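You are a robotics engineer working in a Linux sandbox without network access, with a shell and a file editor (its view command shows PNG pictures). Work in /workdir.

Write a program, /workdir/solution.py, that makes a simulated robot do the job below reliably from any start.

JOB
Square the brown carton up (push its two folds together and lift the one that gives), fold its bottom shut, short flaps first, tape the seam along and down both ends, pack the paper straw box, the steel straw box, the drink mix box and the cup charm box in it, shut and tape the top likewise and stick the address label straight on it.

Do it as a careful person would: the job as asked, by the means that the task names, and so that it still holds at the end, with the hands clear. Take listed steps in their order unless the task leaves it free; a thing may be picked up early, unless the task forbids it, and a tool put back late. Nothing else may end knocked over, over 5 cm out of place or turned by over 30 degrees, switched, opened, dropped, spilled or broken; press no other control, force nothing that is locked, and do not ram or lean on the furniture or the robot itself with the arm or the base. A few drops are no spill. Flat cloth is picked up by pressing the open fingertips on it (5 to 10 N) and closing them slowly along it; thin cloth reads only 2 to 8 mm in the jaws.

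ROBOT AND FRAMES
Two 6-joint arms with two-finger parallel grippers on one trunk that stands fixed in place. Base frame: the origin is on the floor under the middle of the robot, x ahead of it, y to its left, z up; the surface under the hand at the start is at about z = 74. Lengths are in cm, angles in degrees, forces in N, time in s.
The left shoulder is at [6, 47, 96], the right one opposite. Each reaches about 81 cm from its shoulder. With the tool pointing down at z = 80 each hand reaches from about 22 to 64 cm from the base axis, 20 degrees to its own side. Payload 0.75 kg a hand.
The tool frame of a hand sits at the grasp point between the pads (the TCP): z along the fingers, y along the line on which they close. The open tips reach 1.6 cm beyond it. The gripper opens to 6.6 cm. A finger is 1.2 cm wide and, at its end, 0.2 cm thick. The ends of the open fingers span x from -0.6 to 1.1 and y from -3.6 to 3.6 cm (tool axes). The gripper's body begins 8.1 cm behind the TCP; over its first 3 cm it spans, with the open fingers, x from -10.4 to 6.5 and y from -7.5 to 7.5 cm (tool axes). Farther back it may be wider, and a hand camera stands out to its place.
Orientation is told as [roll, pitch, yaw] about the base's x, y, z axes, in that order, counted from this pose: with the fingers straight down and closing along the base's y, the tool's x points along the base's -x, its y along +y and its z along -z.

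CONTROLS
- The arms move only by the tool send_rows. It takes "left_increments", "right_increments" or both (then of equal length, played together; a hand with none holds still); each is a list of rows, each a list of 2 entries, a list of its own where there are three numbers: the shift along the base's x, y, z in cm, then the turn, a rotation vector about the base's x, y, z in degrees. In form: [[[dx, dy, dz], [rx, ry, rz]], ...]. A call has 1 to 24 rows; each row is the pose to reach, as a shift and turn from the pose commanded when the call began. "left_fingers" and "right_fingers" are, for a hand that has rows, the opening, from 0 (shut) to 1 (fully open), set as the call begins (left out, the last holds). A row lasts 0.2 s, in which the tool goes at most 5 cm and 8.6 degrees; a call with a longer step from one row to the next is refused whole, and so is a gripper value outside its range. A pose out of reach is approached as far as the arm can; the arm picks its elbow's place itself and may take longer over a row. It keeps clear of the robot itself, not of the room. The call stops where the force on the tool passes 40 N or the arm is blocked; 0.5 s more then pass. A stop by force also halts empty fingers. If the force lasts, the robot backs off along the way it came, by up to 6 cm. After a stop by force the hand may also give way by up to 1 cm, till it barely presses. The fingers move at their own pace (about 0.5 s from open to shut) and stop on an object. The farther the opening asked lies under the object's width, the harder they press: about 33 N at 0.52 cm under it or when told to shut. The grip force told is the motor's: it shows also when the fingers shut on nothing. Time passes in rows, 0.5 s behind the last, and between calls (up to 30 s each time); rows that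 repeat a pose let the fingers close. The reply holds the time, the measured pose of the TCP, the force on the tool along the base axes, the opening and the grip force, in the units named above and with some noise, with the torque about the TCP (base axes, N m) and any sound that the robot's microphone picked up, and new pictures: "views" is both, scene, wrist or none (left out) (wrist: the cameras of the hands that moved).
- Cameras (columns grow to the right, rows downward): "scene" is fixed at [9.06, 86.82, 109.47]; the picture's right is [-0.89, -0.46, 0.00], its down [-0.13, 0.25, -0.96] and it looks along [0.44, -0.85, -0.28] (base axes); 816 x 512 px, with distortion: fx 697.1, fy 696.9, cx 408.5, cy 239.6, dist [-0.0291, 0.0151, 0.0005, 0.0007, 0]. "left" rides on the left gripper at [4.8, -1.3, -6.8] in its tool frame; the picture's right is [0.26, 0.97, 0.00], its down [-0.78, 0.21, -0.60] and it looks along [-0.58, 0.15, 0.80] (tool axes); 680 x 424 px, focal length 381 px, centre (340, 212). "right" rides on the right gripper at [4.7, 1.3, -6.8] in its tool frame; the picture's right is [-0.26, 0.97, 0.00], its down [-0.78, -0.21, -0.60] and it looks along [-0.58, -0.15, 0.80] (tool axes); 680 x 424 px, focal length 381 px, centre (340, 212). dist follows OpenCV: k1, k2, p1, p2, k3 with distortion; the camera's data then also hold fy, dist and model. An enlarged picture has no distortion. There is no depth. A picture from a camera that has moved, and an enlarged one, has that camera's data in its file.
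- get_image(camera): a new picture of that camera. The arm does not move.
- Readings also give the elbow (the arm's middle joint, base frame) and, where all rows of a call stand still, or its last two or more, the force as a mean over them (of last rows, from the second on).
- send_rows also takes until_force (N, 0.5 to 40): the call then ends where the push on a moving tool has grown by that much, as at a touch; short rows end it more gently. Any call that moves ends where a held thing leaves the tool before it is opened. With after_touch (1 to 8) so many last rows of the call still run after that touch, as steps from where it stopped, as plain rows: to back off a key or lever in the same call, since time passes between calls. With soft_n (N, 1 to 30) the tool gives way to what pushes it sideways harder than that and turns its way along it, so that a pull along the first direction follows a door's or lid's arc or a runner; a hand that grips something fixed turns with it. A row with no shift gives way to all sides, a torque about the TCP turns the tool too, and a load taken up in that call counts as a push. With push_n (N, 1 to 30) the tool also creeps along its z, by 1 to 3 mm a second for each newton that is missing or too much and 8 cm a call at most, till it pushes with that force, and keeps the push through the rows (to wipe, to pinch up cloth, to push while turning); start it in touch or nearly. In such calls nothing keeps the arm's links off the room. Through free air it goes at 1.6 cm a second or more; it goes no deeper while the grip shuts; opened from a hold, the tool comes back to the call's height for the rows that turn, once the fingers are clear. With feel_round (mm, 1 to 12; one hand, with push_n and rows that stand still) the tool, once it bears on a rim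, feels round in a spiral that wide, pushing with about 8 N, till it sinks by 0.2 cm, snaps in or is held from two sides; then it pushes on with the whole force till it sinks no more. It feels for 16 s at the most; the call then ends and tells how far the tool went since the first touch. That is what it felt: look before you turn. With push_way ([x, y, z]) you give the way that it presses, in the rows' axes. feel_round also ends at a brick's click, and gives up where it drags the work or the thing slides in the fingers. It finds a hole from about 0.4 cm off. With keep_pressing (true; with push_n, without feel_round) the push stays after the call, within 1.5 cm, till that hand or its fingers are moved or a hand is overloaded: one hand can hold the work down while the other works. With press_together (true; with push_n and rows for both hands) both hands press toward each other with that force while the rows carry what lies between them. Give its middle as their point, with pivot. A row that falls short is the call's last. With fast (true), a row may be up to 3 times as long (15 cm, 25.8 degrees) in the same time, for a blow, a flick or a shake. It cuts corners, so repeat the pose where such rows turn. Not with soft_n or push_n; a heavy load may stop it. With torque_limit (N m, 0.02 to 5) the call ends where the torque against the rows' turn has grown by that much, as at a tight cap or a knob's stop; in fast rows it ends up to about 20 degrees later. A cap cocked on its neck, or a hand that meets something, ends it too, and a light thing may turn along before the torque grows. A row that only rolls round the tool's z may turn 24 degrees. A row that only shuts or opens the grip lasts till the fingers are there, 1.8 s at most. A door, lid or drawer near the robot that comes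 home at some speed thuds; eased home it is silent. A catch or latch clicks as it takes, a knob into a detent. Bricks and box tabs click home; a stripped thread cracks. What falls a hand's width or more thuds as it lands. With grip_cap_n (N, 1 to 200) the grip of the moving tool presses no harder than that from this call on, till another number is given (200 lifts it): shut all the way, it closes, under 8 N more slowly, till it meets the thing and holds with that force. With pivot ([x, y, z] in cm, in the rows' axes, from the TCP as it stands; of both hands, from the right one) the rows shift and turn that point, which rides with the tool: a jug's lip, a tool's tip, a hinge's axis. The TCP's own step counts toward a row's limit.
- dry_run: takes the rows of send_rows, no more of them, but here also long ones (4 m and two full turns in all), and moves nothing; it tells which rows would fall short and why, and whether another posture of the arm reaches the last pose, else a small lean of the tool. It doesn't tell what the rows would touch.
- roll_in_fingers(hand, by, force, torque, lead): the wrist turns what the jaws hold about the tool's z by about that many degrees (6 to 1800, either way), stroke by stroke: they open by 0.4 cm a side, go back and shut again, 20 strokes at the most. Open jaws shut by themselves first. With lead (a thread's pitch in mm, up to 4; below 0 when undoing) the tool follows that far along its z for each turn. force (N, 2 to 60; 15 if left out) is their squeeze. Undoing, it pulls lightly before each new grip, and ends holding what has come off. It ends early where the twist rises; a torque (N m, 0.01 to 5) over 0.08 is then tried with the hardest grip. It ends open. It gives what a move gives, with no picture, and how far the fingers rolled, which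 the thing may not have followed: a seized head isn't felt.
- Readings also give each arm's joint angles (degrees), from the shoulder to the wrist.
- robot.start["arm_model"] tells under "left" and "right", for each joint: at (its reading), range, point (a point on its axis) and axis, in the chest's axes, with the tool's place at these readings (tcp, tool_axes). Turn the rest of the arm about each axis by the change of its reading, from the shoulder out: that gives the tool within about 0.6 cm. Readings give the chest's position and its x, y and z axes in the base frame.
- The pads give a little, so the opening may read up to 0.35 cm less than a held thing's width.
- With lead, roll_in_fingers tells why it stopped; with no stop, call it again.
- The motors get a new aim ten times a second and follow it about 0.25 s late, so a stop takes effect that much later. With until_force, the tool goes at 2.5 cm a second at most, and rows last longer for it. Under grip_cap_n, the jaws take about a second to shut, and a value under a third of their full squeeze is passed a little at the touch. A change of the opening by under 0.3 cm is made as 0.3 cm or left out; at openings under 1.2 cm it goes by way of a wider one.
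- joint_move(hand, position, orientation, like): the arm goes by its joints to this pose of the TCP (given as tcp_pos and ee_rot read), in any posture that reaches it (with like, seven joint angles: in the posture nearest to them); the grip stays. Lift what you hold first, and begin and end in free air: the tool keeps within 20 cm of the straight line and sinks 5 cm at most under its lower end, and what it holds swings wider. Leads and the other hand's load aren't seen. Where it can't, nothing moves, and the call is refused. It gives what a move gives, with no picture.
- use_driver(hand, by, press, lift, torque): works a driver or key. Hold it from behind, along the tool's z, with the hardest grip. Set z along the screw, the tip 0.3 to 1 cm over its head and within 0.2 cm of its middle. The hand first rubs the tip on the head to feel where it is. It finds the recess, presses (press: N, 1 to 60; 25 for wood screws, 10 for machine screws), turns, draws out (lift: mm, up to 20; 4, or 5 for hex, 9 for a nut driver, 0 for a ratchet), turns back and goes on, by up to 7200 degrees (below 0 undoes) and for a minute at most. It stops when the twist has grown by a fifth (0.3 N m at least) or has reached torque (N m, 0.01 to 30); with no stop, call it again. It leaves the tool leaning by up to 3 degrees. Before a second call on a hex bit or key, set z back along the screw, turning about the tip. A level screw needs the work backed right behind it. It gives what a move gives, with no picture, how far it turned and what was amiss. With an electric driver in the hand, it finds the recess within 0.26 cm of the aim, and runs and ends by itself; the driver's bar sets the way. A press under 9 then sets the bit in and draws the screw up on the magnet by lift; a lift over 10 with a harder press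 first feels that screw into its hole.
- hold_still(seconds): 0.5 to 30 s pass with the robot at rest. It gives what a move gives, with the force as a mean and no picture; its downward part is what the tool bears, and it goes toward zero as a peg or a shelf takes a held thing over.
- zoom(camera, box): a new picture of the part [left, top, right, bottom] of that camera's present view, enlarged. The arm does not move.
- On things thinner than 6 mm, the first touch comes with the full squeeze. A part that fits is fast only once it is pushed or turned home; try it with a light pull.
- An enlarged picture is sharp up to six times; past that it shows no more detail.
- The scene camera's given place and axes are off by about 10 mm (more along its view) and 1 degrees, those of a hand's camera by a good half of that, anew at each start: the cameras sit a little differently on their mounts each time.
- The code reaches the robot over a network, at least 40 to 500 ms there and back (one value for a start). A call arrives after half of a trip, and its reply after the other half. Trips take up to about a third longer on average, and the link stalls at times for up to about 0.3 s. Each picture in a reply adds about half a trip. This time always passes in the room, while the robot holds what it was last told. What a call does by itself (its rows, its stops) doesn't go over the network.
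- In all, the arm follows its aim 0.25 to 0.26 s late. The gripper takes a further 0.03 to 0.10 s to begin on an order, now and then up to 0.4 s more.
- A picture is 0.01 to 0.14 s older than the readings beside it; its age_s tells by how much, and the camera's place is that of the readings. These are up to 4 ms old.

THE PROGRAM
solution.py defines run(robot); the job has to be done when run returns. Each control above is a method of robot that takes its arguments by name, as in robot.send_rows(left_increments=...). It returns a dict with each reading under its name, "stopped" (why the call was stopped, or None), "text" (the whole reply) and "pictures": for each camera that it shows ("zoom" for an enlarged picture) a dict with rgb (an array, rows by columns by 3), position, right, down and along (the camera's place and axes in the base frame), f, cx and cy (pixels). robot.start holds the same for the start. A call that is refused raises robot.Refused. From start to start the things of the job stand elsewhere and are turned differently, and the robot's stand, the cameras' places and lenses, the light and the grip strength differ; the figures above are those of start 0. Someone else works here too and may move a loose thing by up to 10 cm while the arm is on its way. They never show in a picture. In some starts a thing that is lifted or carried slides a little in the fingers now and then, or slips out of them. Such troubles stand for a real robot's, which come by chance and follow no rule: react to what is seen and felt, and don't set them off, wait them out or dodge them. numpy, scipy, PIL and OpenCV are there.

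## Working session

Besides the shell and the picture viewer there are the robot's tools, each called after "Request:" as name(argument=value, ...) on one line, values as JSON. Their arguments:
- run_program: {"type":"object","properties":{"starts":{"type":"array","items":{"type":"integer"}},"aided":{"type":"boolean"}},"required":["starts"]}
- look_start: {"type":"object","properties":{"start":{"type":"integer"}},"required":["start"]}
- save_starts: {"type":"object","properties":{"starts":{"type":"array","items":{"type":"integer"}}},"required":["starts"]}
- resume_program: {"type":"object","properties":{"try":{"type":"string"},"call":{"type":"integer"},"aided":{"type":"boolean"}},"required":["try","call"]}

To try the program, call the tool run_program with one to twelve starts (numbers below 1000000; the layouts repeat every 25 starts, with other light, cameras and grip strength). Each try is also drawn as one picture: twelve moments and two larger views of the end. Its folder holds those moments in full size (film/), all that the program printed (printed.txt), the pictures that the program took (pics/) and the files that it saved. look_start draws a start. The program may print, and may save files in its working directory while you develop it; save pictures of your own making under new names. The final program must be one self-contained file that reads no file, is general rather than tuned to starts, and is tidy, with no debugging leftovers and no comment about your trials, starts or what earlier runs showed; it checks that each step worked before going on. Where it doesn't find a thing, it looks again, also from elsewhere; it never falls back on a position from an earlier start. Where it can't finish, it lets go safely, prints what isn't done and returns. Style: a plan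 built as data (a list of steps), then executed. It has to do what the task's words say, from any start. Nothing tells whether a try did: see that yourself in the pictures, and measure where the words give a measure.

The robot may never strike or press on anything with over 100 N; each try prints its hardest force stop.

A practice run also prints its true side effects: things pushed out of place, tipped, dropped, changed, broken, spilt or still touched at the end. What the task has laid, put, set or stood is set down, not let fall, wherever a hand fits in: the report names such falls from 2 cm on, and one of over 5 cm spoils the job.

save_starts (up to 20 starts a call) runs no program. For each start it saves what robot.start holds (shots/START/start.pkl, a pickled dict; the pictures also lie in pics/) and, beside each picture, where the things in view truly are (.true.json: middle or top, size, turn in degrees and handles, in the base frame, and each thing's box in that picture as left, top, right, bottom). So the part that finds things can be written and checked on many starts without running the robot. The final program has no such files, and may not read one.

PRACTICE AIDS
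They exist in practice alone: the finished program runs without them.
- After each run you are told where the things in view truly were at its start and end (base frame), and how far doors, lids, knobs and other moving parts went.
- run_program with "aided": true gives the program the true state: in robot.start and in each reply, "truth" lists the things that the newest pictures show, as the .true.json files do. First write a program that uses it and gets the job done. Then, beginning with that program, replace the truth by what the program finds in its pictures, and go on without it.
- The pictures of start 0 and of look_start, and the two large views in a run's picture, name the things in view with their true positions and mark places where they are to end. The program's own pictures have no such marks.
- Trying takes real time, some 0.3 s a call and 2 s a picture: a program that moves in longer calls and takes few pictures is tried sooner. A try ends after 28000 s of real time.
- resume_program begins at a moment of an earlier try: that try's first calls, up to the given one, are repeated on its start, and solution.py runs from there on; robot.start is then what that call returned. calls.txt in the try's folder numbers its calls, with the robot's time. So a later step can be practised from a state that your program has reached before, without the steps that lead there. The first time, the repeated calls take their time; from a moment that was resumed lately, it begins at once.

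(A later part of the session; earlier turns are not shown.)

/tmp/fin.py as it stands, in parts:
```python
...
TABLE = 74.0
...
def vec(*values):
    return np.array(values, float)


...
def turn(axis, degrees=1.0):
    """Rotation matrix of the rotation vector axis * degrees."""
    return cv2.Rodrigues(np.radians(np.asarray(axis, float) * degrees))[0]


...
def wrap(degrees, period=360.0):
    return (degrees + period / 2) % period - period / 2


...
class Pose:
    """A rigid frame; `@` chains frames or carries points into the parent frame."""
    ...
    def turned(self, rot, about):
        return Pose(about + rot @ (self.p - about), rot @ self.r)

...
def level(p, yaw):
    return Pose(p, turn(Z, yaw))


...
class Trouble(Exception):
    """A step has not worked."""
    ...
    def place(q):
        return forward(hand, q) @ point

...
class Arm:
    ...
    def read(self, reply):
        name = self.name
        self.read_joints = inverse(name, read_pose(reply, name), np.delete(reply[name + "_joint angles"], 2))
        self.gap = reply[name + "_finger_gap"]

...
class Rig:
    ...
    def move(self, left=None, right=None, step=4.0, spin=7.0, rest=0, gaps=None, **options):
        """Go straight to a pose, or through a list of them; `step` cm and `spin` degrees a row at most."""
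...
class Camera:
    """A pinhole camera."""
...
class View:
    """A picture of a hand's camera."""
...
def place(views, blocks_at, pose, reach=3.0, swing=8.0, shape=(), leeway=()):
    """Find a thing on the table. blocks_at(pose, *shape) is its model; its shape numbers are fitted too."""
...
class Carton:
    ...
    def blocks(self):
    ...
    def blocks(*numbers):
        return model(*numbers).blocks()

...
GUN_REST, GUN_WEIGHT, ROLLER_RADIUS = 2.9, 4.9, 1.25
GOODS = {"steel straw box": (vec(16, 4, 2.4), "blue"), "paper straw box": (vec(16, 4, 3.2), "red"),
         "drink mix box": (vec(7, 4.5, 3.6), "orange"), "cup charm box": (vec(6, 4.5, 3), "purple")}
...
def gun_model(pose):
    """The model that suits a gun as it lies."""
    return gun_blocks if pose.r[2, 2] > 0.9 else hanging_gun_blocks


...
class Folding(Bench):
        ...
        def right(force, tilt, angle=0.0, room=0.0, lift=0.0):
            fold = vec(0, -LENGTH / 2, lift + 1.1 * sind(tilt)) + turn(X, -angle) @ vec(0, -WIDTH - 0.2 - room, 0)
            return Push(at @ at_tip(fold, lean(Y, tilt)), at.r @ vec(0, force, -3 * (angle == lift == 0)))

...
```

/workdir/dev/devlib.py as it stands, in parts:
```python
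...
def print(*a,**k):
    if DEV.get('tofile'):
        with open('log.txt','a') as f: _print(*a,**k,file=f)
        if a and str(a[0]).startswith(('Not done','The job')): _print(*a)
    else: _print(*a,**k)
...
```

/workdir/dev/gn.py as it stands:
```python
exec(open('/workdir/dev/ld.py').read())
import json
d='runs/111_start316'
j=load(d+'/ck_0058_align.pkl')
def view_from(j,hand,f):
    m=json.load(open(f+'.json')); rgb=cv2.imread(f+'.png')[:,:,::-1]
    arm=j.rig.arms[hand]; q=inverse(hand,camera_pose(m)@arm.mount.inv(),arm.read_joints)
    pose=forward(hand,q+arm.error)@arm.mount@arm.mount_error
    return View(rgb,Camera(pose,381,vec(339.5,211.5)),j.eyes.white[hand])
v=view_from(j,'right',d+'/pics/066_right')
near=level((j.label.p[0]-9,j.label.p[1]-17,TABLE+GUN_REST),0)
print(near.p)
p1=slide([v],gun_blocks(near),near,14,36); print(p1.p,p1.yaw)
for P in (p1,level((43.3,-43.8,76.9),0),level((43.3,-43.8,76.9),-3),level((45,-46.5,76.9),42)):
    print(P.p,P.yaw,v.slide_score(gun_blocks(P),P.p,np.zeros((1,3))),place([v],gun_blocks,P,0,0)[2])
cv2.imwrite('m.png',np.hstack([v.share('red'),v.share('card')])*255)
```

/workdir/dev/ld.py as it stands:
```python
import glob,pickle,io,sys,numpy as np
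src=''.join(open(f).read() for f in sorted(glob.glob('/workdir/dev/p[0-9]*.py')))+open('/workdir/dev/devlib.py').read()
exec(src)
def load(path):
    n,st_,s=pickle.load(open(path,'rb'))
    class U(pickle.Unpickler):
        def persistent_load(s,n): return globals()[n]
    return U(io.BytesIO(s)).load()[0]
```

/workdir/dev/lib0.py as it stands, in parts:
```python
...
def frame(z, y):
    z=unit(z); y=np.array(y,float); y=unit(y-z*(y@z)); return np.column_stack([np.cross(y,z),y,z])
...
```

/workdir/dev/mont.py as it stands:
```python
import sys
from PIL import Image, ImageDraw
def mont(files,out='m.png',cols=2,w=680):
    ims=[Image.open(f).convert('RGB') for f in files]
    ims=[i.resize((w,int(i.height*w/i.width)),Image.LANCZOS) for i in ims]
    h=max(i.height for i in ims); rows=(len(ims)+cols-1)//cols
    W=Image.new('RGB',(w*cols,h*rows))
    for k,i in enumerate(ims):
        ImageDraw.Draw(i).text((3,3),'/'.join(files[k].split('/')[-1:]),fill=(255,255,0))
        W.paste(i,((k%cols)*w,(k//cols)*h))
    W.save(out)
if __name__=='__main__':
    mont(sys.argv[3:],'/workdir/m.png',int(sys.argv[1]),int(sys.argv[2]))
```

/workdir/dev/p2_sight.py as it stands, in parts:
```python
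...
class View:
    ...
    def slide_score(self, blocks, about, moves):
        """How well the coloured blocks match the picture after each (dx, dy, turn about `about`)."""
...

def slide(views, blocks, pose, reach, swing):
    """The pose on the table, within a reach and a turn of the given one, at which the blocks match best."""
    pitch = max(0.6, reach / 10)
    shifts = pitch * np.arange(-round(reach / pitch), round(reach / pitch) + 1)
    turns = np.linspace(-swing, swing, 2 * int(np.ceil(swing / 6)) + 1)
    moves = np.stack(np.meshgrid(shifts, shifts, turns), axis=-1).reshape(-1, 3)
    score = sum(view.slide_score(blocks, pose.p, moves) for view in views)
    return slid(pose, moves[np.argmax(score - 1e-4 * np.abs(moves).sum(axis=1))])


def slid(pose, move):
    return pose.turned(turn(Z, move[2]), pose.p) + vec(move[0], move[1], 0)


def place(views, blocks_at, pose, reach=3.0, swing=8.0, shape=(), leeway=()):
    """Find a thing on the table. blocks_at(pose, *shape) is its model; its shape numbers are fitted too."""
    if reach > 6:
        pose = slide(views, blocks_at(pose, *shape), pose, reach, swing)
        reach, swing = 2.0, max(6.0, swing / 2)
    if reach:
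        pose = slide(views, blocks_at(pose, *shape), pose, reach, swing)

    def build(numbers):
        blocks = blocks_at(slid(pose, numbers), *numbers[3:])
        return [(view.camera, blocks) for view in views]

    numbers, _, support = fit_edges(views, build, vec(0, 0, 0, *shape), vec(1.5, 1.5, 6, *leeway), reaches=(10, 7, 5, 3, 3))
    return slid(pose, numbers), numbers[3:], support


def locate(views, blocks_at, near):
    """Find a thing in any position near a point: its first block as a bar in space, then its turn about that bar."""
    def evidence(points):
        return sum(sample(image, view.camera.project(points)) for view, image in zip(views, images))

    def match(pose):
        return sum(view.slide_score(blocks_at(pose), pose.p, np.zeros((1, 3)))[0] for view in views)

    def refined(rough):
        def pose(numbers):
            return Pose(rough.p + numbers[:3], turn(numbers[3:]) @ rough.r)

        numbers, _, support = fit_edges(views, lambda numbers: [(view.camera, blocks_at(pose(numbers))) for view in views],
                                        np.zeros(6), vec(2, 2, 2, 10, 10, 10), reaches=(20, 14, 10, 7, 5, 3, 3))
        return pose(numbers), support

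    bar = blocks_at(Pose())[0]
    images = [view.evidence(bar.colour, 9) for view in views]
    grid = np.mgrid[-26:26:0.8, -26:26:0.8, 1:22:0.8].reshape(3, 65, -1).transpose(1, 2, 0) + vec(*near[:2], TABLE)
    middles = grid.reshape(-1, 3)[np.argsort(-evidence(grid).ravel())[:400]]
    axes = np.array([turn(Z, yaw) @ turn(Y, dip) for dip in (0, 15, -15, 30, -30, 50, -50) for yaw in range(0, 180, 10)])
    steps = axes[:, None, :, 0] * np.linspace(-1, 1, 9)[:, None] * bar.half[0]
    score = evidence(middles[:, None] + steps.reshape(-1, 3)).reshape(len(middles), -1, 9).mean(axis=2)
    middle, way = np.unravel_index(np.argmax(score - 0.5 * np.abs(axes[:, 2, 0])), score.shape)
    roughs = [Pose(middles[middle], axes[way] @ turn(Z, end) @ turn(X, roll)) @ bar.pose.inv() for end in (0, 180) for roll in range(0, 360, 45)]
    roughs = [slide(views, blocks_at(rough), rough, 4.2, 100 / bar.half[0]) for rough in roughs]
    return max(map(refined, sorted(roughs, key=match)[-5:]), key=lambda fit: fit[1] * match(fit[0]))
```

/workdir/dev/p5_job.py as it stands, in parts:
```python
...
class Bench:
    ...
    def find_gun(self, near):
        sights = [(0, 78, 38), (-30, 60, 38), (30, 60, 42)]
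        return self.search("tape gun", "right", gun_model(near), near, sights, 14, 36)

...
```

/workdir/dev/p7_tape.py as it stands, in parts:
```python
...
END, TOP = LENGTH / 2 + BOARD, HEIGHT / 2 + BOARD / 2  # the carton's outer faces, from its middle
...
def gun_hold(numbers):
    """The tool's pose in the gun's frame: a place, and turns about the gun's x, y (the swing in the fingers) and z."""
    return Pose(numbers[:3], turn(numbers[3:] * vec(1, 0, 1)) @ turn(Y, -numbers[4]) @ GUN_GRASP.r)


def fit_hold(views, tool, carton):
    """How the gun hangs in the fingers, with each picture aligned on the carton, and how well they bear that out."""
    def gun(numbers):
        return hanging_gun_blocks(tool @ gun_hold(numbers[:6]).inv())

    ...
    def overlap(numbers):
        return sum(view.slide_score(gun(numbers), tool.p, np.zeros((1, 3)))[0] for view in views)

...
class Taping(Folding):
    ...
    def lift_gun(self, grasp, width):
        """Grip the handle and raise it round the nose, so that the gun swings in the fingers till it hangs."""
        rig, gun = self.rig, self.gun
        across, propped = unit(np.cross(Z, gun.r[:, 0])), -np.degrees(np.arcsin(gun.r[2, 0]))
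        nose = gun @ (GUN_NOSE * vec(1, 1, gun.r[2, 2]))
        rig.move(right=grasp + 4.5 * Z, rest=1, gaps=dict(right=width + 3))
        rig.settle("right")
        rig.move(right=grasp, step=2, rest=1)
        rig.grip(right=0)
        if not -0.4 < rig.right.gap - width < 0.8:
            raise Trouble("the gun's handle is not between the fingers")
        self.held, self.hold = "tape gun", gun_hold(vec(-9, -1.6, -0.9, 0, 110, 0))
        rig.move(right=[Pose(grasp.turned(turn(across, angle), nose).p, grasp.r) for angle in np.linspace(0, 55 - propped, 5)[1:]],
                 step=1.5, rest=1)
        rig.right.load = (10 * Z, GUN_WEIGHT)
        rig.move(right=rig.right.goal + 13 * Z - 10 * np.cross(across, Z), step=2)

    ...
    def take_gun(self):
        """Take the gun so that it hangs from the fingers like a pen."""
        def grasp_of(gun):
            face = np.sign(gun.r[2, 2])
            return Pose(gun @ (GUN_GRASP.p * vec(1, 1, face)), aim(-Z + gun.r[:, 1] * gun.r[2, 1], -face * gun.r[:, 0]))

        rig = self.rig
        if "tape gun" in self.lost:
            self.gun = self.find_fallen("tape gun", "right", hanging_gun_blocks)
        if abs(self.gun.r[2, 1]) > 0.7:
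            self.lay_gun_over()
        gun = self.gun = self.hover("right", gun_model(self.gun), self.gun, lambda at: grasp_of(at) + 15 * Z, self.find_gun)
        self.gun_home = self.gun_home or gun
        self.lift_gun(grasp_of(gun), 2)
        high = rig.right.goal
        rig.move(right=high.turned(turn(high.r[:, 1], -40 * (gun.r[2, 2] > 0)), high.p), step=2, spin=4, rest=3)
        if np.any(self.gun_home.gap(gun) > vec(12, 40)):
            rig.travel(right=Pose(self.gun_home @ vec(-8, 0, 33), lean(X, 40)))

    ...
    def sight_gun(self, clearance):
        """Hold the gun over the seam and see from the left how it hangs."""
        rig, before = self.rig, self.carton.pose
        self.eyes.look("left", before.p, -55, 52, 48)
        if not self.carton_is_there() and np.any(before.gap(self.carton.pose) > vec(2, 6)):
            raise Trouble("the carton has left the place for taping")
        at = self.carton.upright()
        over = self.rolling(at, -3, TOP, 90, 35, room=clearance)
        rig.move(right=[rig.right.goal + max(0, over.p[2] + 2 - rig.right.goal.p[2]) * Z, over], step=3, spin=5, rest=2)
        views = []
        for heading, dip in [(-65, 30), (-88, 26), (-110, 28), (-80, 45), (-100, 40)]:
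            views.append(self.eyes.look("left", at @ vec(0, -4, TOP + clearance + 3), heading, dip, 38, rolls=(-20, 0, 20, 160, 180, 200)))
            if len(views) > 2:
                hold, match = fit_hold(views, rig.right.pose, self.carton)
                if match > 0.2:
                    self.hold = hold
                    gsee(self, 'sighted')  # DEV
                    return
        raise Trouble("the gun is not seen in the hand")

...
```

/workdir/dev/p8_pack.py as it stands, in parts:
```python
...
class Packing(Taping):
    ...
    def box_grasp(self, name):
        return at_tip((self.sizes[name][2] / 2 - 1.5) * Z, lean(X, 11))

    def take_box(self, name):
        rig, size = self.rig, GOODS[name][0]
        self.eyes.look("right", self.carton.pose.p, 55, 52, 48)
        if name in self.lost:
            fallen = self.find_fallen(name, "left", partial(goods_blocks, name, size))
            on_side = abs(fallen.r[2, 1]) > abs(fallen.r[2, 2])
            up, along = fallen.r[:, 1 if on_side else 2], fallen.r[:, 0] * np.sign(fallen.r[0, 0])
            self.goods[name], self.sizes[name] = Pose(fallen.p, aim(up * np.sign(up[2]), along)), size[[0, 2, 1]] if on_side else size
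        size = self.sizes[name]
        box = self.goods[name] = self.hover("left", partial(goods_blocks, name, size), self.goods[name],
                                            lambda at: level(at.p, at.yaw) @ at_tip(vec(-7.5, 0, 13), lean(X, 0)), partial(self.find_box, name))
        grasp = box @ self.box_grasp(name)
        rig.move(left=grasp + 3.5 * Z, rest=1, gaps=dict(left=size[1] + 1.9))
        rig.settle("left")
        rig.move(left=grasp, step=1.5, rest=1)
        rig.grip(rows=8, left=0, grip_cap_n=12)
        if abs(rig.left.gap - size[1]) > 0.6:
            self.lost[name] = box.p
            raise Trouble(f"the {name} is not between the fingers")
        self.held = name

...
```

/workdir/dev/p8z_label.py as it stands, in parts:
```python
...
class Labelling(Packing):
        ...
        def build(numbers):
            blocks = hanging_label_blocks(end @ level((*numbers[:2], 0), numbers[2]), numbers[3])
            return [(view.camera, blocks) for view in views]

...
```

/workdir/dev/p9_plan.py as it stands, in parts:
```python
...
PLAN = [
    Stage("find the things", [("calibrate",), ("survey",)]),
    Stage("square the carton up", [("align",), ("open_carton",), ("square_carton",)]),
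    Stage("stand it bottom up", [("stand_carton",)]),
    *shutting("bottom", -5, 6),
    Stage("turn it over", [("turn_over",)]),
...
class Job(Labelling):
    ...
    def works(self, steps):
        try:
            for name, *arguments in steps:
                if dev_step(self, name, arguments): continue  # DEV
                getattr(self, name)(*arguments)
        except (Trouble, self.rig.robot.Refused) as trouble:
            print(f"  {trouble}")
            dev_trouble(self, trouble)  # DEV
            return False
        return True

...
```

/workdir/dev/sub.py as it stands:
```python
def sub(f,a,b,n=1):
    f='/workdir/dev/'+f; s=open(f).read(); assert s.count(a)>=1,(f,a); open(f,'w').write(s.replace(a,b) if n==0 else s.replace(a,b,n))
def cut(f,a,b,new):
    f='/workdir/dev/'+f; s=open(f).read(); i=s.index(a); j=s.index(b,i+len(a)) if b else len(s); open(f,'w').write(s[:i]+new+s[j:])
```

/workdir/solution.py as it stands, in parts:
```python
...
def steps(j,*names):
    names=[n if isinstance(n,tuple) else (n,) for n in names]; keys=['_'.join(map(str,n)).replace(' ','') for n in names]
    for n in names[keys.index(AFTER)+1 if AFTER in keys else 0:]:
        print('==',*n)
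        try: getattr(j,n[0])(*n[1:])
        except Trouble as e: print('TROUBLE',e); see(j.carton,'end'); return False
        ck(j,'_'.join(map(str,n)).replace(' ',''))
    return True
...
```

```bash
cd /workdir; python3 - <<'E'
exec(open('/workdir/dev/sub.py').read())
cut('p2_sight.py','def slide(views','def slid(pose','''def match(views, blocks):
    return sum(view.slide_score(blocks, blocks[0].pose.p, np.zeros((1, 3)))[0] for view in views)


def slides(views, blocks, pose, reach, swing):
    """For each turn within a swing of a pose on the table: how well and where, within a reach, the blocks match best."""
    pitch = max(0.6, reach / 10)
    shifts = pitch * np.arange(-round(reach / pitch), round(reach / pitch) + 1)
    turns = np.linspace(-swing, swing, 2 * int(np.ceil(swing / 6)) + 1)
    moves = np.stack(np.meshgrid(shifts, shifts, turns), axis=-1).reshape(-1, 3)
    score = sum(view.slide_score(blocks, pose.p, moves) for view in views) - 1e-4 * np.abs(moves).sum(axis=1)
    best = score.reshape(-1, len(turns)).argmax(axis=0) * len(turns) + np.arange(len(turns))
    return [(score[k], slid(pose, moves[k])) for k in best]


def slide(views, blocks, pose, reach, swing):
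    return max(slides(views, blocks, pose, reach, swing), key=lambda entry: entry[0])[1]


''')
sub('p2_sight.py','''    if reach > 6:
        pose = slide(views, blocks_at(pose, *shape), pose, reach, swing)
        reach, swing = 2.0, max(6.0, swing / 2)
    if reach:
''','''    if reach > 6:
        roughs = sorted(slides(views, blocks_at(pose, *shape), pose, reach, swing), key=lambda entry: entry[0])[-8:]
        pose = max((slide(views, blocks_at(rough, *shape), rough, 2, 6) for _, rough in roughs),
                   key=lambda at: match(views, blocks_at(at, *shape)))
    elif reach:
''')
sub('p2_sight.py','''    def match(pose):
        return sum(view.slide_score(blocks_at(pose), pose.p, np.zeros((1, 3)))[0] for view in views)

''','')
sub('p2_sight.py','''    return max(map(refined, sorted(roughs, key=match)[-5:]), key=lambda fit: fit[1] * match(fit[0]))''',
'''    roughs.sort(key=lambda rough: match(views, blocks_at(rough)))
    return max(map(refined, roughs[-5:]), key=lambda fit: fit[1] * match(views, blocks_at(fit[0])))''')
sub('p7_tape.py','''        return sum(view.slide_score(gun(numbers), tool.p, np.zeros((1, 3)))[0] for view in views)''','''        return match(views, gun(numbers))''')
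sub('p7_tape.py','''                hold, match = fit_hold(views, rig.right.pose, self.carton)
                if match > 0.2:''','''                hold, overlap = fit_hold(views, rig.right.pose, self.carton)
                if overlap > 0.2:''')
sub('p7_tape.py','''        if not -0.4 < rig.right.gap - width < 0.8:
            raise Trouble("the gun's handle is not between the fingers")
''','''        if not -0.4 < rig.right.gap - width < 0.8:
            self.lost["tape gun"] = gun.p
            raise Trouble("the gun's handle is not between the fingers")
''')
sub('p7_tape.py','''        self.gun_home = self.gun_home or gun
        self.lift_gun(grasp_of(gun), 2)
        high''','''        self.lift_gun(grasp_of(gun), 2)
        high''')
sub('p7_tape.py','''        self.held, self.hold = "tape gun", gun_hold(vec(-9, -1.6, -0.9, 0, 110, 0))
''','''        self.held, self.hold = "tape gun", gun_hold(vec(-9, -1.6, -0.9, 0, 110, 0))
        self.gun_home = self.gun_home or level((*gun.p[:2], TABLE + GUN_REST), gun.yaw)
''')
sub('p5_job.py','gun_model(near), near, sights, 14, 36)','gun_model(near), near, sights, 14, 36, least=0.67)')
sub('p8_pack.py','''        grasp = box @ self.box_grasp(name)
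        rig.move(left=grasp + 3.5''','''        room = box.p[1] - self.carton.pose.p[1] - END - 9  # beside the hand's body, which leans away if there is none
        grasp = (box @ self.box_grasp(name)).turned(turn(box.r[:, 0], np.clip(6 * room, -16, 0)), box @ (size * vec(0, 0.5, -0.5)))
        rig.move(left=grasp + 3.5''')
E
grep -n "match\b" dev/p[0-9]*.py | cut -c1-140; cat dev/p8z_label.py
```

```text
dev/p2_sight.py:103:        """How well the coloured blocks match the picture after each (dx, dy, turn about `about`)."""
dev/p2_sight.py:210:def match(views, blocks):
dev/p2_sight.py:215:    """For each turn within a swing of a pose on the table: how well and where, within a reach, the blocks match best.""
dev/p2_sight.py:238:                   key=lambda at: match(views, blocks_at(at, *shape)))
dev/p2_sight.py:273:    roughs.sort(key=lambda rough: match(views, blocks_at(rough)))
dev/p2_sight.py:274:    return max(map(refined, roughs[-5:]), key=lambda fit: fit[1] * match(views, blocks_at(fit[0])))
dev/p7_tape.py:36:        return match(views, gun(numbers))


# ---------------------------------------------------------------- labelling

LABEL_BITE, LABEL_DIP = 1.5, 20  # how far the fingers reach over the label's end, and how steeply
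LABEL_HOLD = at_tip(-0.5 * Y, aim(X, Y))  # the tool in the frame of the pinched end: x along the label, z out of its face
LABEL_FREE = LABEL[0] - LABEL_BITE


def pinched(label, rise=0.0):
    """The frame of the pinched end, when the label's other end lies in place and this one is raised by an angle."""
    return label @ Pose(LABEL[0] / 2 * X + LABEL_FREE * vec(-cosd(rise), 0, sind(rise)), turn(Y, LABEL_DIP))


def hanging_label_blocks(end, droop):
    """The label hangs from its pinched end, which the upper finger partly hides."""
    half, stiff = LABEL[1] / 2, LABEL[0] / 4 - LABEL_BITE
    return [Block(end @ Pose(stiff * X, turn(Y, droop)), (0, -half, -0.02), (LABEL_FREE - stiff, half, 0), "white"),
            Block(end, (-LABEL_BITE, -half, -0.02), (stiff, half, 0), "white"), Block(end, (-8, -2, 0), (0.3, 1.5, 1.5), None)]


class Labelling(Packing):
    """The steps with the address label."""

    def label_place(self):
        """As on the instruction card: along the seam, in the middle of one half of the top."""
        return self.carton.upright() @ level((-2.9, 0, TOP), 90)

    def take_label(self):
        """Pinch the end that stands out over the feeder's edge, and peel the label off."""
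        def grasp(label):
            return pinched(label) @ LABEL_HOLD

        def standoffs(label):
            carry = [grasp(label.toward(self.label_place(), share)) for share in np.linspace(0, 1, 7)]
            return [grasp(label) + label.r @ vec(-5, 5, 9)] + carry

        rig = self.rig
        if self.held == "label":
            return
        self.slide_carton(max(self.label.p[1] + 22, -12), 2.5)
        rig.travel(left=PARK["left"])
        label = self.label = self.hover("right", label_blocks, self.find_label(self.label), standoffs, self.find_label)
        rig.move(right=[grasp(label) + label.r @ vec(-5, 0, 9), grasp(label) @ Pose(-4 * Z)], rest=1, gaps=dict(right=2.8))
        rig.settle("right")
        rig.move(right=grasp(label), step=1.5, rest=1)
        rig.grip(right=0)
        self.held = "label"
        rig.move(right=[grasp(label) + label.r @ vec(*way) for way in ((-1.5, 0, 1.8), (-2.5, 0, 7), (-3, 0, 13))], step=0.9)

    def return_label(self):
        """Lay the label back on its feeder."""
        rig, grasp = self.rig, pinched(self.label) @ LABEL_HOLD
        rig.move(right=[grasp + 12 * Z, grasp + 0.5 * Z], step=1.5, spin=4, rest=1)
        self.held = None
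        rig.grip(right=1.2)
        rig.move(right=[rig.right.goal + self.label.r @ vec(*way) for way in ((-4, 0, 0), (-8, 0, 10))], step=0.6)

    def sight_label(self):
        """Hold the label over its place and see from the left how it hangs."""
        def build(numbers):
            blocks = hanging_label_blocks(end @ level((*numbers[:2], 0), numbers[2]), numbers[3])
            return [(view.camera, blocks) for view in views]

        def overlap(numbers):
            return sum(view.slide_score(build(numbers)[0][1], end.p, np.zeros((1, 3)))[0] for view in views)

        rig, views = self.rig, []
        rig.move(right=pinched(self.label_place()) @ LABEL_HOLD + 10 * Z, step=2, spin=4, rest=2)
        end = rig.right.pose @ LABEL_HOLD.inv()
        for sight in [(-70, 52, 36), (-105, 50, 36), (-50, 62, 36), (-90, 40, 36)]:
            views.append(self.eyes.look("left", end @ (5 * X), *sight))
            if len(views) > 1:
                rough = max((vec(0, 0, yaw, droop) for yaw in range(-24, 25, 6) for droop in (8, 18, 28)), key=overlap)
                numbers, _, support = fit_edges(views, build, rough, vec(0.7, 0.7, 5, 8))
                dbg('held', numbers=numbers.round(1), support=support, views=views, built=build(numbers))  # DEV
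                if support > 0.5:
                    self.hold, self.droop = level((*numbers[:2], 0), numbers[2]).inv() @ LABEL_HOLD, numbers[3]
                    return
        self.held = None
        raise Trouble("the label is not seen in the hand")

    def dab(self, along):
        """The left fingertips' way down onto the label at a place along it, and off again."""
        tips = self.label_place() @ at_tip(vec(along, 0, 0.2), lean(-X, 35))
        return [tips + 1.5 * Z, tips, *[Push(tips, -10 * Z)] * 3, tips, tips + 1.5 * Z]

    def stick_label(self):
        """Set the free end down, lay the label back from there, and hold it down while the fingers slide off its glue."""
        rig = self.rig
        self.carton_is_there()
        label, hanging = self.label_place(), LABEL_DIP + 0.87 * self.droop
        rig.move(right=[pinched(label, hanging) @ self.hold + lift * Z for lift in (4, 1.5)], step=1.5, rest=2)
        rig.settle("right")
        rig.move(right=[pinched(label, rise) @ self.hold for rise in np.linspace(hanging, 5, 4)], step=0.5, rest=1)
        rig.travel(left=self.dab(4.2)[0] + 5 * Z, gaps=dict(left=3.5))
        rig.move(left=self.dab(4.2)[0], rest=1)
        rig.settle("left")
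        rig.move(left=self.dab(4.2) + self.dab(1.4)[:4], step=1, rest=1)
        self.held = None
        rig.move(right=rig.right.goal + 0.4 * Z, gaps=dict(right=1.2), rest=3)
        rig.move(right=rig.right.goal - 4 * label.r[:, 0], step=0.4)
        rig.move(right=rig.right.goal + label.r @ vec(-8, 0, 10), step=2)
        rig.move(left=self.dab(1.4)[-2:], step=1)
        rig.travel(right=PARK["right"])
        lsee(self, 'off', at=label.p)  # DEV

    def press_label(self):
        """Press it down all over, from the middle toward each end, in three widths of the hand."""
        rig = self.rig
        rig.travel(left=self.dab(0)[0] + 3 * Z)
        for gap in (0, 3, 5.8):
            rig.move(left=self.dab(0.8)[0], gaps=dict(left=gap), rest=3)
            rig.move(left=[goal for along in (0.8, -0.8, -2.2, -3.6, -5, 2.2, 3.6, 5) for goal in self.dab(along)], step=1.2)
        rig.move(left=rig.left.goal + 8 * Z)
        lsee(self, 'pressed', at=self.label_place().p)  # DEV

    def check_label(self):
        self.find_carton()
        wanted = self.label_place()
        found = self.search("label", "left", label_blocks, wanted, [(-90, 75, 32), (-60, 55, 34), (-110, 55, 34)], 4, 12)
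        if np.any(wanted.gap(found) > vec(2, 5)):
            raise Trouble("the label is not straight in its place")
```

```bash
cd /workdir; python3 - <<'E'
exec(open('/workdir/dev/sub.py').read())
sub('p8z_label.py','''            return sum(view.slide_score(build(numbers)[0][1], end.p, np.zeros((1, 3)))[0] for view in views)''','''            return match(views, build(numbers)[0][1])''')
E
cat > dev/rg.py <<'E'
exec(open('/workdir/dev/ld.py').read())
import time
def views_of(f):
    vs,tr,seen=pickle.load(open(f,'rb'))
    return [View(cv2.imdecode(b,1),Camera(Pose(p,r),381,vec(339.5,211.5)),w) for b,p,r,w in vs],tr
rng=np.random.default_rng(int(sys.argv[1])); out={}
for d in sorted(glob.glob('runs/111*')+glob.glob('runs/109*'))[int(sys.argv[1])::2]:
    for key,name,B,reach,sw in [('tape','red tape gun',gun_blocks,14,36),('label','address label',label_blocks,14,30)]+[(n.split()[0],n,partial(goods_blocks,n,GOODS[n][0]),18,36) for n in GOODS]:
        fs=sorted(glob.glob(f'{d}/v00*_{key}.pkl'))[:1]
        for f in fs:
            vs,tr=views_of(f)
            if name not in tr: continue
            t=tr[name]; c=np.array(t['centre'])
            for k in range(2):
                near=level(c+vec(*rng.uniform(-7,7,2),0),rng.uniform(-8,8)); t0=time.time()
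                P,_,s=place(vs,B,near,reach,sw); e=np.linalg.norm((P.p-c)[:2]); a=abs(wrap(P.yaw-t['yaw'],90)) if key!='tape' else abs(P.yaw-t['yaw'])
                out.setdefault(key,[]).append((e,a,s,time.time()-t0))
                if e>1.6 or a>8: print(f,round(e,1),round(a),round(s,2))
for k,v in out.items(): v=np.array(v); print(k,len(v),'err',v[:,0].max().round(1),'sup',np.percentile(v[:,2],[0,10,50]).round(2),'t',v[:,3].mean().round(2))
E
(python3 dev/rg.py 0 > /tmp/r0.txt 2>&1 &) ; python3 dev/rg.py 1; sleep 3; cat /tmp/r0.txt; python3 dev/gn.py 2>/dev/null | head -2;  python3 - <<'E'
exec(open('/workdir/dev/gn.py').read().split('p1=')[0])
P,_,s=place([v],gun_blocks,near,14,36); print(P.p,P.yaw,s)
E
```

```text
runs/109_start206/v0051_drink.pkl 0.5 12 0.2
runs/109_start224/v0049_cup.pkl 1.2 34 0.11
tape 24 err 0.8 sup [0.68 0.73 0.79] t 0.49
label 24 err 0.8 sup [0.83 0.88 0.9 ] t 0.21
steel 24 err 0.8 sup [0.81 0.84 0.92] t 0.23
paper 24 err 0.9 sup [0.37 0.56 0.68] t 0.25
drink 24 err 0.7 sup [0.2  0.46 0.51] t 0.22
cup 24 err 1.2 sup [0.11 0.56 0.67] t 0.25
runs/111_start313/v0056_drink.pkl 18.5 38 0.07
runs/111_start313/v0056_drink.pkl 19.2 37 0.04
tape 24 err 0.7 sup [0.65 0.68 0.78] t 0.46
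label 24 err 0.6 sup [0.83 0.85 0.89] t 0.22
steel 24 err 1.3 sup [0.79 0.82 0.89] t 0.24
paper 24 err 1.4 sup [0.48 0.52 0.75] t 0.25
drink 24 err 19.2 sup [0.04 0.41 0.51] t 0.24
cup 24 err 1.2 sup [0.57 0.61 0.7 ] t 0.24
[ 43.59 -43.21  76.9 ]
[ 44.99 -46.01  76.9 ] 36.0
[ 43.59 -43.21  76.9 ]
[ 43.2  -43.88  76.9 ] -5.726354488964902 0.8264275167559115
```

```bash
cd /workdir; grep -h "^drink" runs/111_start313/log.txt; grep -A12 "== take_box drink" runs/111_start313/log.txt | cut -c1-170 | head -40; python3 dev/mont.py 2 680 runs/111_start313/v0056_*drink.jpg $(ls runs/111_start313/v04[45]*hover.jpg | head -1)
```

```text
drink mix box #56 sup=0.03 p=[47.6 40.8 76.2] yaw=29.7  err=[ 0.5 19.2  0. ] 33.7
drink mix box #58 sup=0.48 p=[48.1 20.7 76.2] yaw=-1.6  err=[ 1.  -0.9  0. ] 2.4
drink mix box #60 sup=0.31 p=[48.5 21.4 76.2] yaw=-4.8  err=[ 1.4 -0.2  0. ] -0.8
drink mix box #463 sup=0.05 p=[45.8 -2.6 78.9] yaw=-89.4  err=[  0.7 -32.9   2.7] 3.6
drink mix box #465 sup=0.14 p=[51.9 -8.7 78.9] yaw=-89.6  err=[  6.8 -39.    2.7] 3.4
drink mix box #467 sup=0.03 p=[47.4  5.3 78.9] yaw=-66.6  err=[  2.3 -25.    2.7] 26.4
drink mix box #469 sup=0.06 p=[42.1 -2.7 78.9] yaw=-89.4  err=[ -3.  -33.    2.7] 3.6
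drink mix box #478 sup=0.38 p=[46.5 29.6 76.6] yaw=-179.7  err=[ 1.4 -0.7  0.4] 3.3 up=[ 0.58  0.06 -0.81]
drink mix box #484 sup=0.64 p=[46.5 29.6 76. ] yaw=-2.4  err=[ 1.4 -0.7 -0.2] 0.6 up=[ 0.   -0.04 -1.  ]
drink mix box #501 sup=0.47 p=[43.5 -0.5 78.9] yaw=-89.8  err=[ 0.7 -0.5  0. ] -0.8
== take_box drink mix box #443 cpu=40
hover #448 sup=0.57 p=[48.5 20.8 76.2] yaw=-4.9
  the drink mix box is not between the fingers
TROUBLE #453 the drink mix box is not between the fingers
  true p=[39.7  0.2 79. ] yaw=91 ez=1.00 o=89 b=90,90,90,90 t=-52,0,-56,0
== withdraw #454 cpu=41
== review #457 cpu=41
carton #461 sup=0.75 p=[40.2 -0.2 79. ] yaw=90 ez=1.00 o=90 b=81,90,92,90 t=-54,0,-55,2 ERR=[ 0.4 -0.5 -0. ][ 0. -0. -1.] o1 
== check_packed drink mix box #461 cpu=46
drink mix box #463 sup=0.05 p=[45.8 -2.6 78.9] yaw=-89.4  err=[  0.7 -32.9   2.7] 3.6
drink mix box #465 sup=0.14 p=[51.9 -8.7 78.9] yaw=-89.6  err=[  6.8 -39.    2.7] 3.4
drink mix box #467 sup=0.03 p=[47.4  5.3 78.9] yaw=-66.6  err=[  2.3 -25.    2.7] 26.4
drink mix box #469 sup=0.06 p=[42.1 -2.7 78.9] yaw=-89.4  err=[ -3.  -33.    2.7] 3.6
--
== take_box drink mix box #470 cpu=48
drink mix box #478 sup=0.38 p=[46.5 29.6 76.6] yaw=-179.7  err=[ 1.4 -0.7  0.4] 3.3 up=[ 0.58  0.06 -0.81]
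drink mix box #484 sup=0.64 p=[46.5 29.6 76. ] yaw=-2.4  err=[ 1.4 -0.7 -0.2] 0.6 up=[ 0.   -0.04 -1.  ]
hover #487 sup=0.75 p=[46.4 29.6 76. ] yaw=-3.6
== stow_box drink mix box #492 cpu=54
glance #494 sup=0.64 p=[40.2  0.  79. ] yaw=90 ez=1.00 o=89 b=81,90,92,90 t=-54,0,-55,2 ERR=[ 0.5 -0.2 -0. ][-0.  0. -1.] o0 
  gap 4.36 [ 0.  -0.1  0.5]
== check_packed drink mix box #499 cpu=54
drink mix box #501 sup=0.47 p=[43.5 -0.5 78.9] yaw=-89.8  err=[ 0.7 -0.5  0. ] -0.8
pack the cup charm box
== take_box cup charm box #501 cpu=54
hover #506 sup=0.88 p=[37.6 21.6 75.9] yaw=-4.8
== stow_box cup charm box #509 cpu=54
```

View /workdir/m.png

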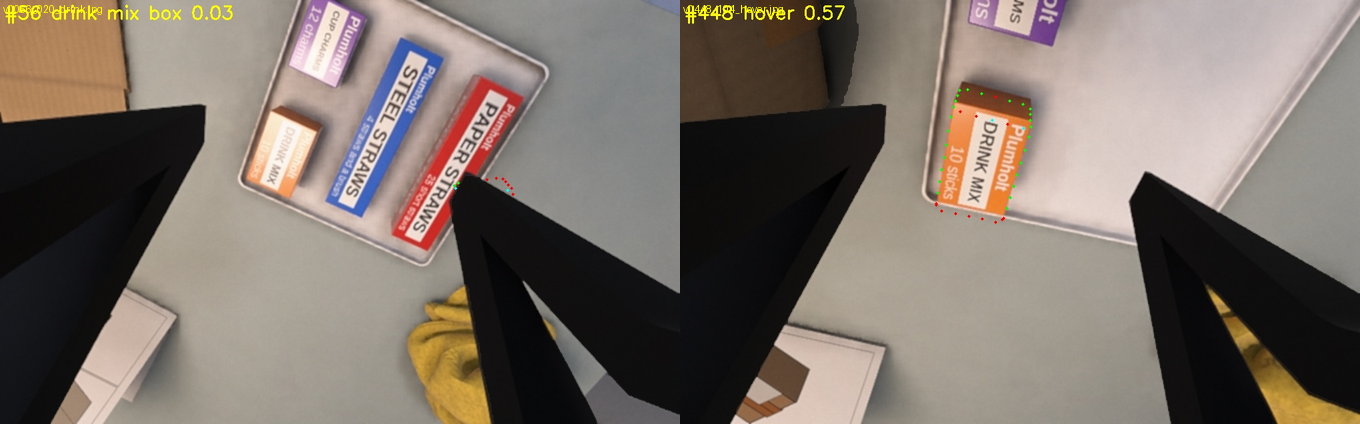

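```bash
cd /workdir; cat dev/p0_math.py
```

```text
import re
from collections import namedtuple
from functools import partial

import cv2
import numpy as np
from scipy import ndimage, optimize
from scipy.spatial.transform import Rotation

# ---------------------------------------------------------------- geometry

X, Y, Z = np.eye(3)
TABLE = 74.0
TOOL_DOWN = np.diag([-1.0, 1.0, -1.0])
HANDS = ("left", "right")


def vec(*values):
    return np.array(values, float)


def unit(v):
    return np.asarray(v, float) / np.linalg.norm(v)


def turn(axis, degrees=1.0):
    """Rotation matrix of the rotation vector axis * degrees."""
    return cv2.Rodrigues(np.radians(np.asarray(axis, float) * degrees))[0]


def turn_vector(rot):
    return Rotation.from_matrix(rot).as_rotvec(degrees=True)


def sind(degrees):
    return np.sin(np.radians(degrees))


def cosd(degrees):
    return np.cos(np.radians(degrees))


def atand(y, x):
    return np.degrees(np.arctan2(y, x))


def wrap(degrees, period=360.0):
    return (degrees + period / 2) % period - period / 2


def aim(along, camera_side):
    """Tool axes with the fingers along `along` and the hand camera toward `camera_side`."""
    z = unit(along)
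    x = unit(camera_side - z * (camera_side @ z))
    return np.column_stack([x, np.cross(z, x), z])


def lean(toward, degrees, camera_side=None):
    """Tool axes with the fingers pointing down and by some degrees toward a level direction."""
    return aim(-Z * cosd(degrees) + toward * sind(degrees), -toward if camera_side is None else camera_side)


class Pose:
    """A rigid frame; `@` chains frames or carries points into the parent frame."""

    def __init__(self, p=(0, 0, 0), r=np.eye(3)):
        self.p, self.r = np.array(p, float), np.array(r, float)

    def __matmul__(self, other):
        if isinstance(other, Pose):
            return Pose(self.p + self.r @ other.p, self.r @ other.r)
        return np.asarray(other, float) @ self.r.T + self.p

    def __add__(self, shift):
        return Pose(self.p + shift, self.r)

    def __sub__(self, shift):
        return Pose(self.p - shift, self.r)

    def inv(self):
        return Pose(-self.r.T @ self.p, self.r.T)

    def turned(self, rot, about):
        return Pose(about + rot @ (self.p - about), rot @ self.r)

    def toward(self, other, share):
        return Pose(self.p + share * (other.p - self.p), turn(turn_vector(other.r @ self.r.T), share) @ self.r)

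    def gap(self, other):
        """Distance and angle to another pose."""
        return np.linalg.norm(other.p - self.p), np.linalg.norm(turn_vector(other.r @ self.r.T))

    @property
    def yaw(self):
        return atand(self.r[1, 0], self.r[0, 0])


def level(p, yaw):
    return Pose(p, turn(Z, yaw))


# ---------------------------------------------------------------- the arms' kinematics

SHOULDER = {"left": vec(6, 47, 96), "right": vec(6, -47, 96)}
MIRROR = {"left": vec(-1, 1, 1, -1, 1, -1), "right": np.ones(6)}
UPPER_ARM, FOREARM, HAND_LENGTH = vec(5.955, 0, 30), 30.0, 19.97
WRIST_ZERO = np.array([[0.0, 0, 1], [0, 1, 0], [-1, 0, 0]])
EASY_POSTURE = vec(30, 20, 90, 0, 70, 0)
JOINT_LOW, JOINT_HIGH = vec(-175, -104, 16, -175, -105, -175), vec(175, 70, 178, 175, 126, 175)


def forward(hand, joints):
    q = joints * MIRROR[hand]
    upper = turn(Z, q[0]) @ turn(Y, q[1])
    fore = upper @ turn(Y, q[2] - 90)
    tool = fore @ turn(X, q[3]) @ turn(Y, q[4]) @ turn(X, q[5]) @ WRIST_ZERO
    return Pose(SHOULDER[hand] + upper @ UPPER_ARM + FOREARM * fore[:, 0] + HAND_LENGTH * tool[:, 2], tool)


def postures(hand, pose):
    """The two sets of joint angles, wrist bent either way, that bring the tool to a pose or nearest to it."""
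    wrist = pose.p - HAND_LENGTH * pose.r[:, 2] - SHOULDER[hand]
    upper, span = np.linalg.norm(UPPER_ARM), np.linalg.norm(wrist)
    offset = atand(UPPER_ARM[0], UPPER_ARM[2])
    bend = np.degrees(np.arccos(np.clip((span**2 - upper**2 - FOREARM**2) / (2 * upper * FOREARM), -1, 1)))
    pitch = atand(np.hypot(wrist[0], wrist[1]), wrist[2]) - atand(FOREARM * sind(bend), upper + FOREARM * cosd(bend))
    arm = [atand(wrist[1], wrist[0]), pitch - offset, bend + offset]
    m = (turn(Z, arm[0]) @ turn(Y, arm[1] + arm[2] - 90)).T @ pose.r @ WRIST_ZERO.T
    roll, nod, spin = atand(m[1, 0], -m[2, 0]), atand(np.hypot(m[1, 0], m[2, 0]), m[0, 0]), atand(m[0, 1], m[0, 2])
    return [MIRROR[hand] * vec(*arm, *wrap(w)) for w in (vec(roll, nod, spin), vec(roll + 180, -nod, spin + 180))]


def inverse(hand, pose, near):
    """The joint angles for a tool pose that are reached from `near` without flipping the wrist."""
    return near + min((wrap(q - near) for q in postures(hand, pose)), key=lambda change: np.abs(change).sum())


def joint_margin(joints):
    """Degrees left to the nearest joint's end."""
    return min((joints - JOINT_LOW).min(), (JOINT_HIGH - joints).min())


def best_posture(hand, poses, near=EASY_POSTURE):
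    """The joint angles at the first pose from which the arm follows the others best, and its least margin."""
    rated = []
    for first in postures(hand, poses[0]):
        joints, margin = first, 25.0
        for pose in poses:
            joints = inverse(hand, pose, joints)
            margin = min(margin, joint_margin(joints))
        rated.append((margin - 0.02 * np.abs(first - near).sum(), margin, first))
    _, margin, first = max(rated, key=lambda entry: entry[0])
    return first, margin
```

View /workdir/runs/111_start310/film.png

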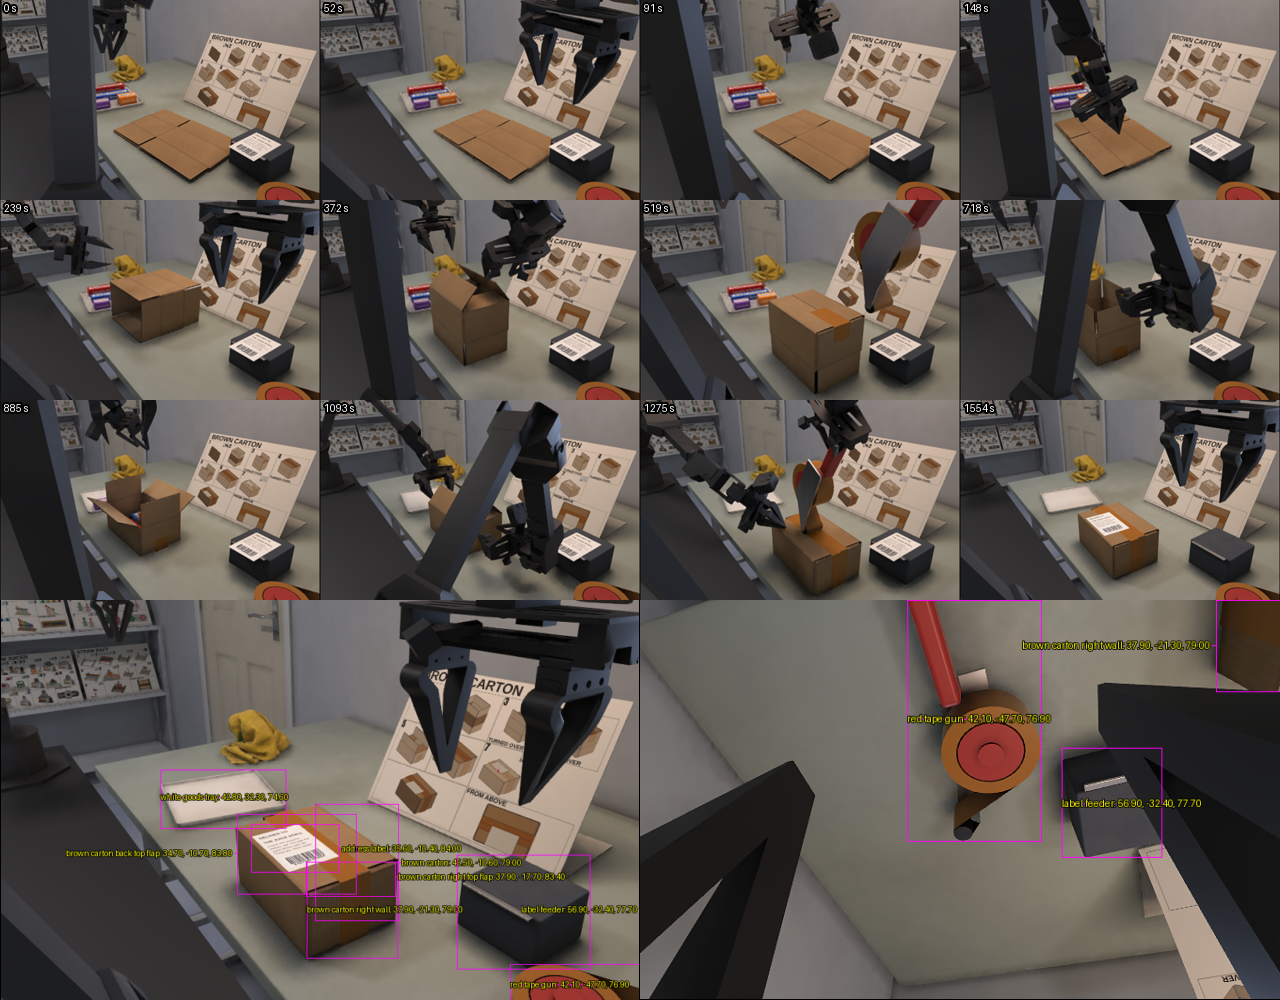

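```bash
cd /workdir; python3 - <<'E'
exec(open('/workdir/dev/sub.py').read())
sub('p0_math.py','import re\nfrom collections','''"""Erect a flat carton, tape its bottom, pack four boxes, tape its top and label it.

PLAN, at the end of the file, lists the stages and their steps. Things are found by fitting block models to the
pictures of the hands' cameras, after both arms have been calibrated on the flat carton. Lengths are in cm,
angles in degrees and forces in N, all in the robot's base frame.
"""
import re
from collections''')
sub('p9_plan.py','except (Trouble, self.rig.robot.Refused) as trouble:','except (Trouble, ValueError, self.rig.robot.Refused) as trouble:')
E
python3 dev/final.py; python3 -m py_compile solution.py; mkdir -p keep; cp solution.py keep/final1.py; grep -n "print(" solution.py
```

```text
undefined: {}
unused top: {'run': 1943}
unused attrs: {}
unused local standoffs {'at'}
1952 lines; longest 145 ; >130: 20
1917:            print(f"  {trouble}")
1946:        print(stage.name)
1952:    print("Not done: " + "; ".join(undone) + "." if undone else "The job is done.")
```

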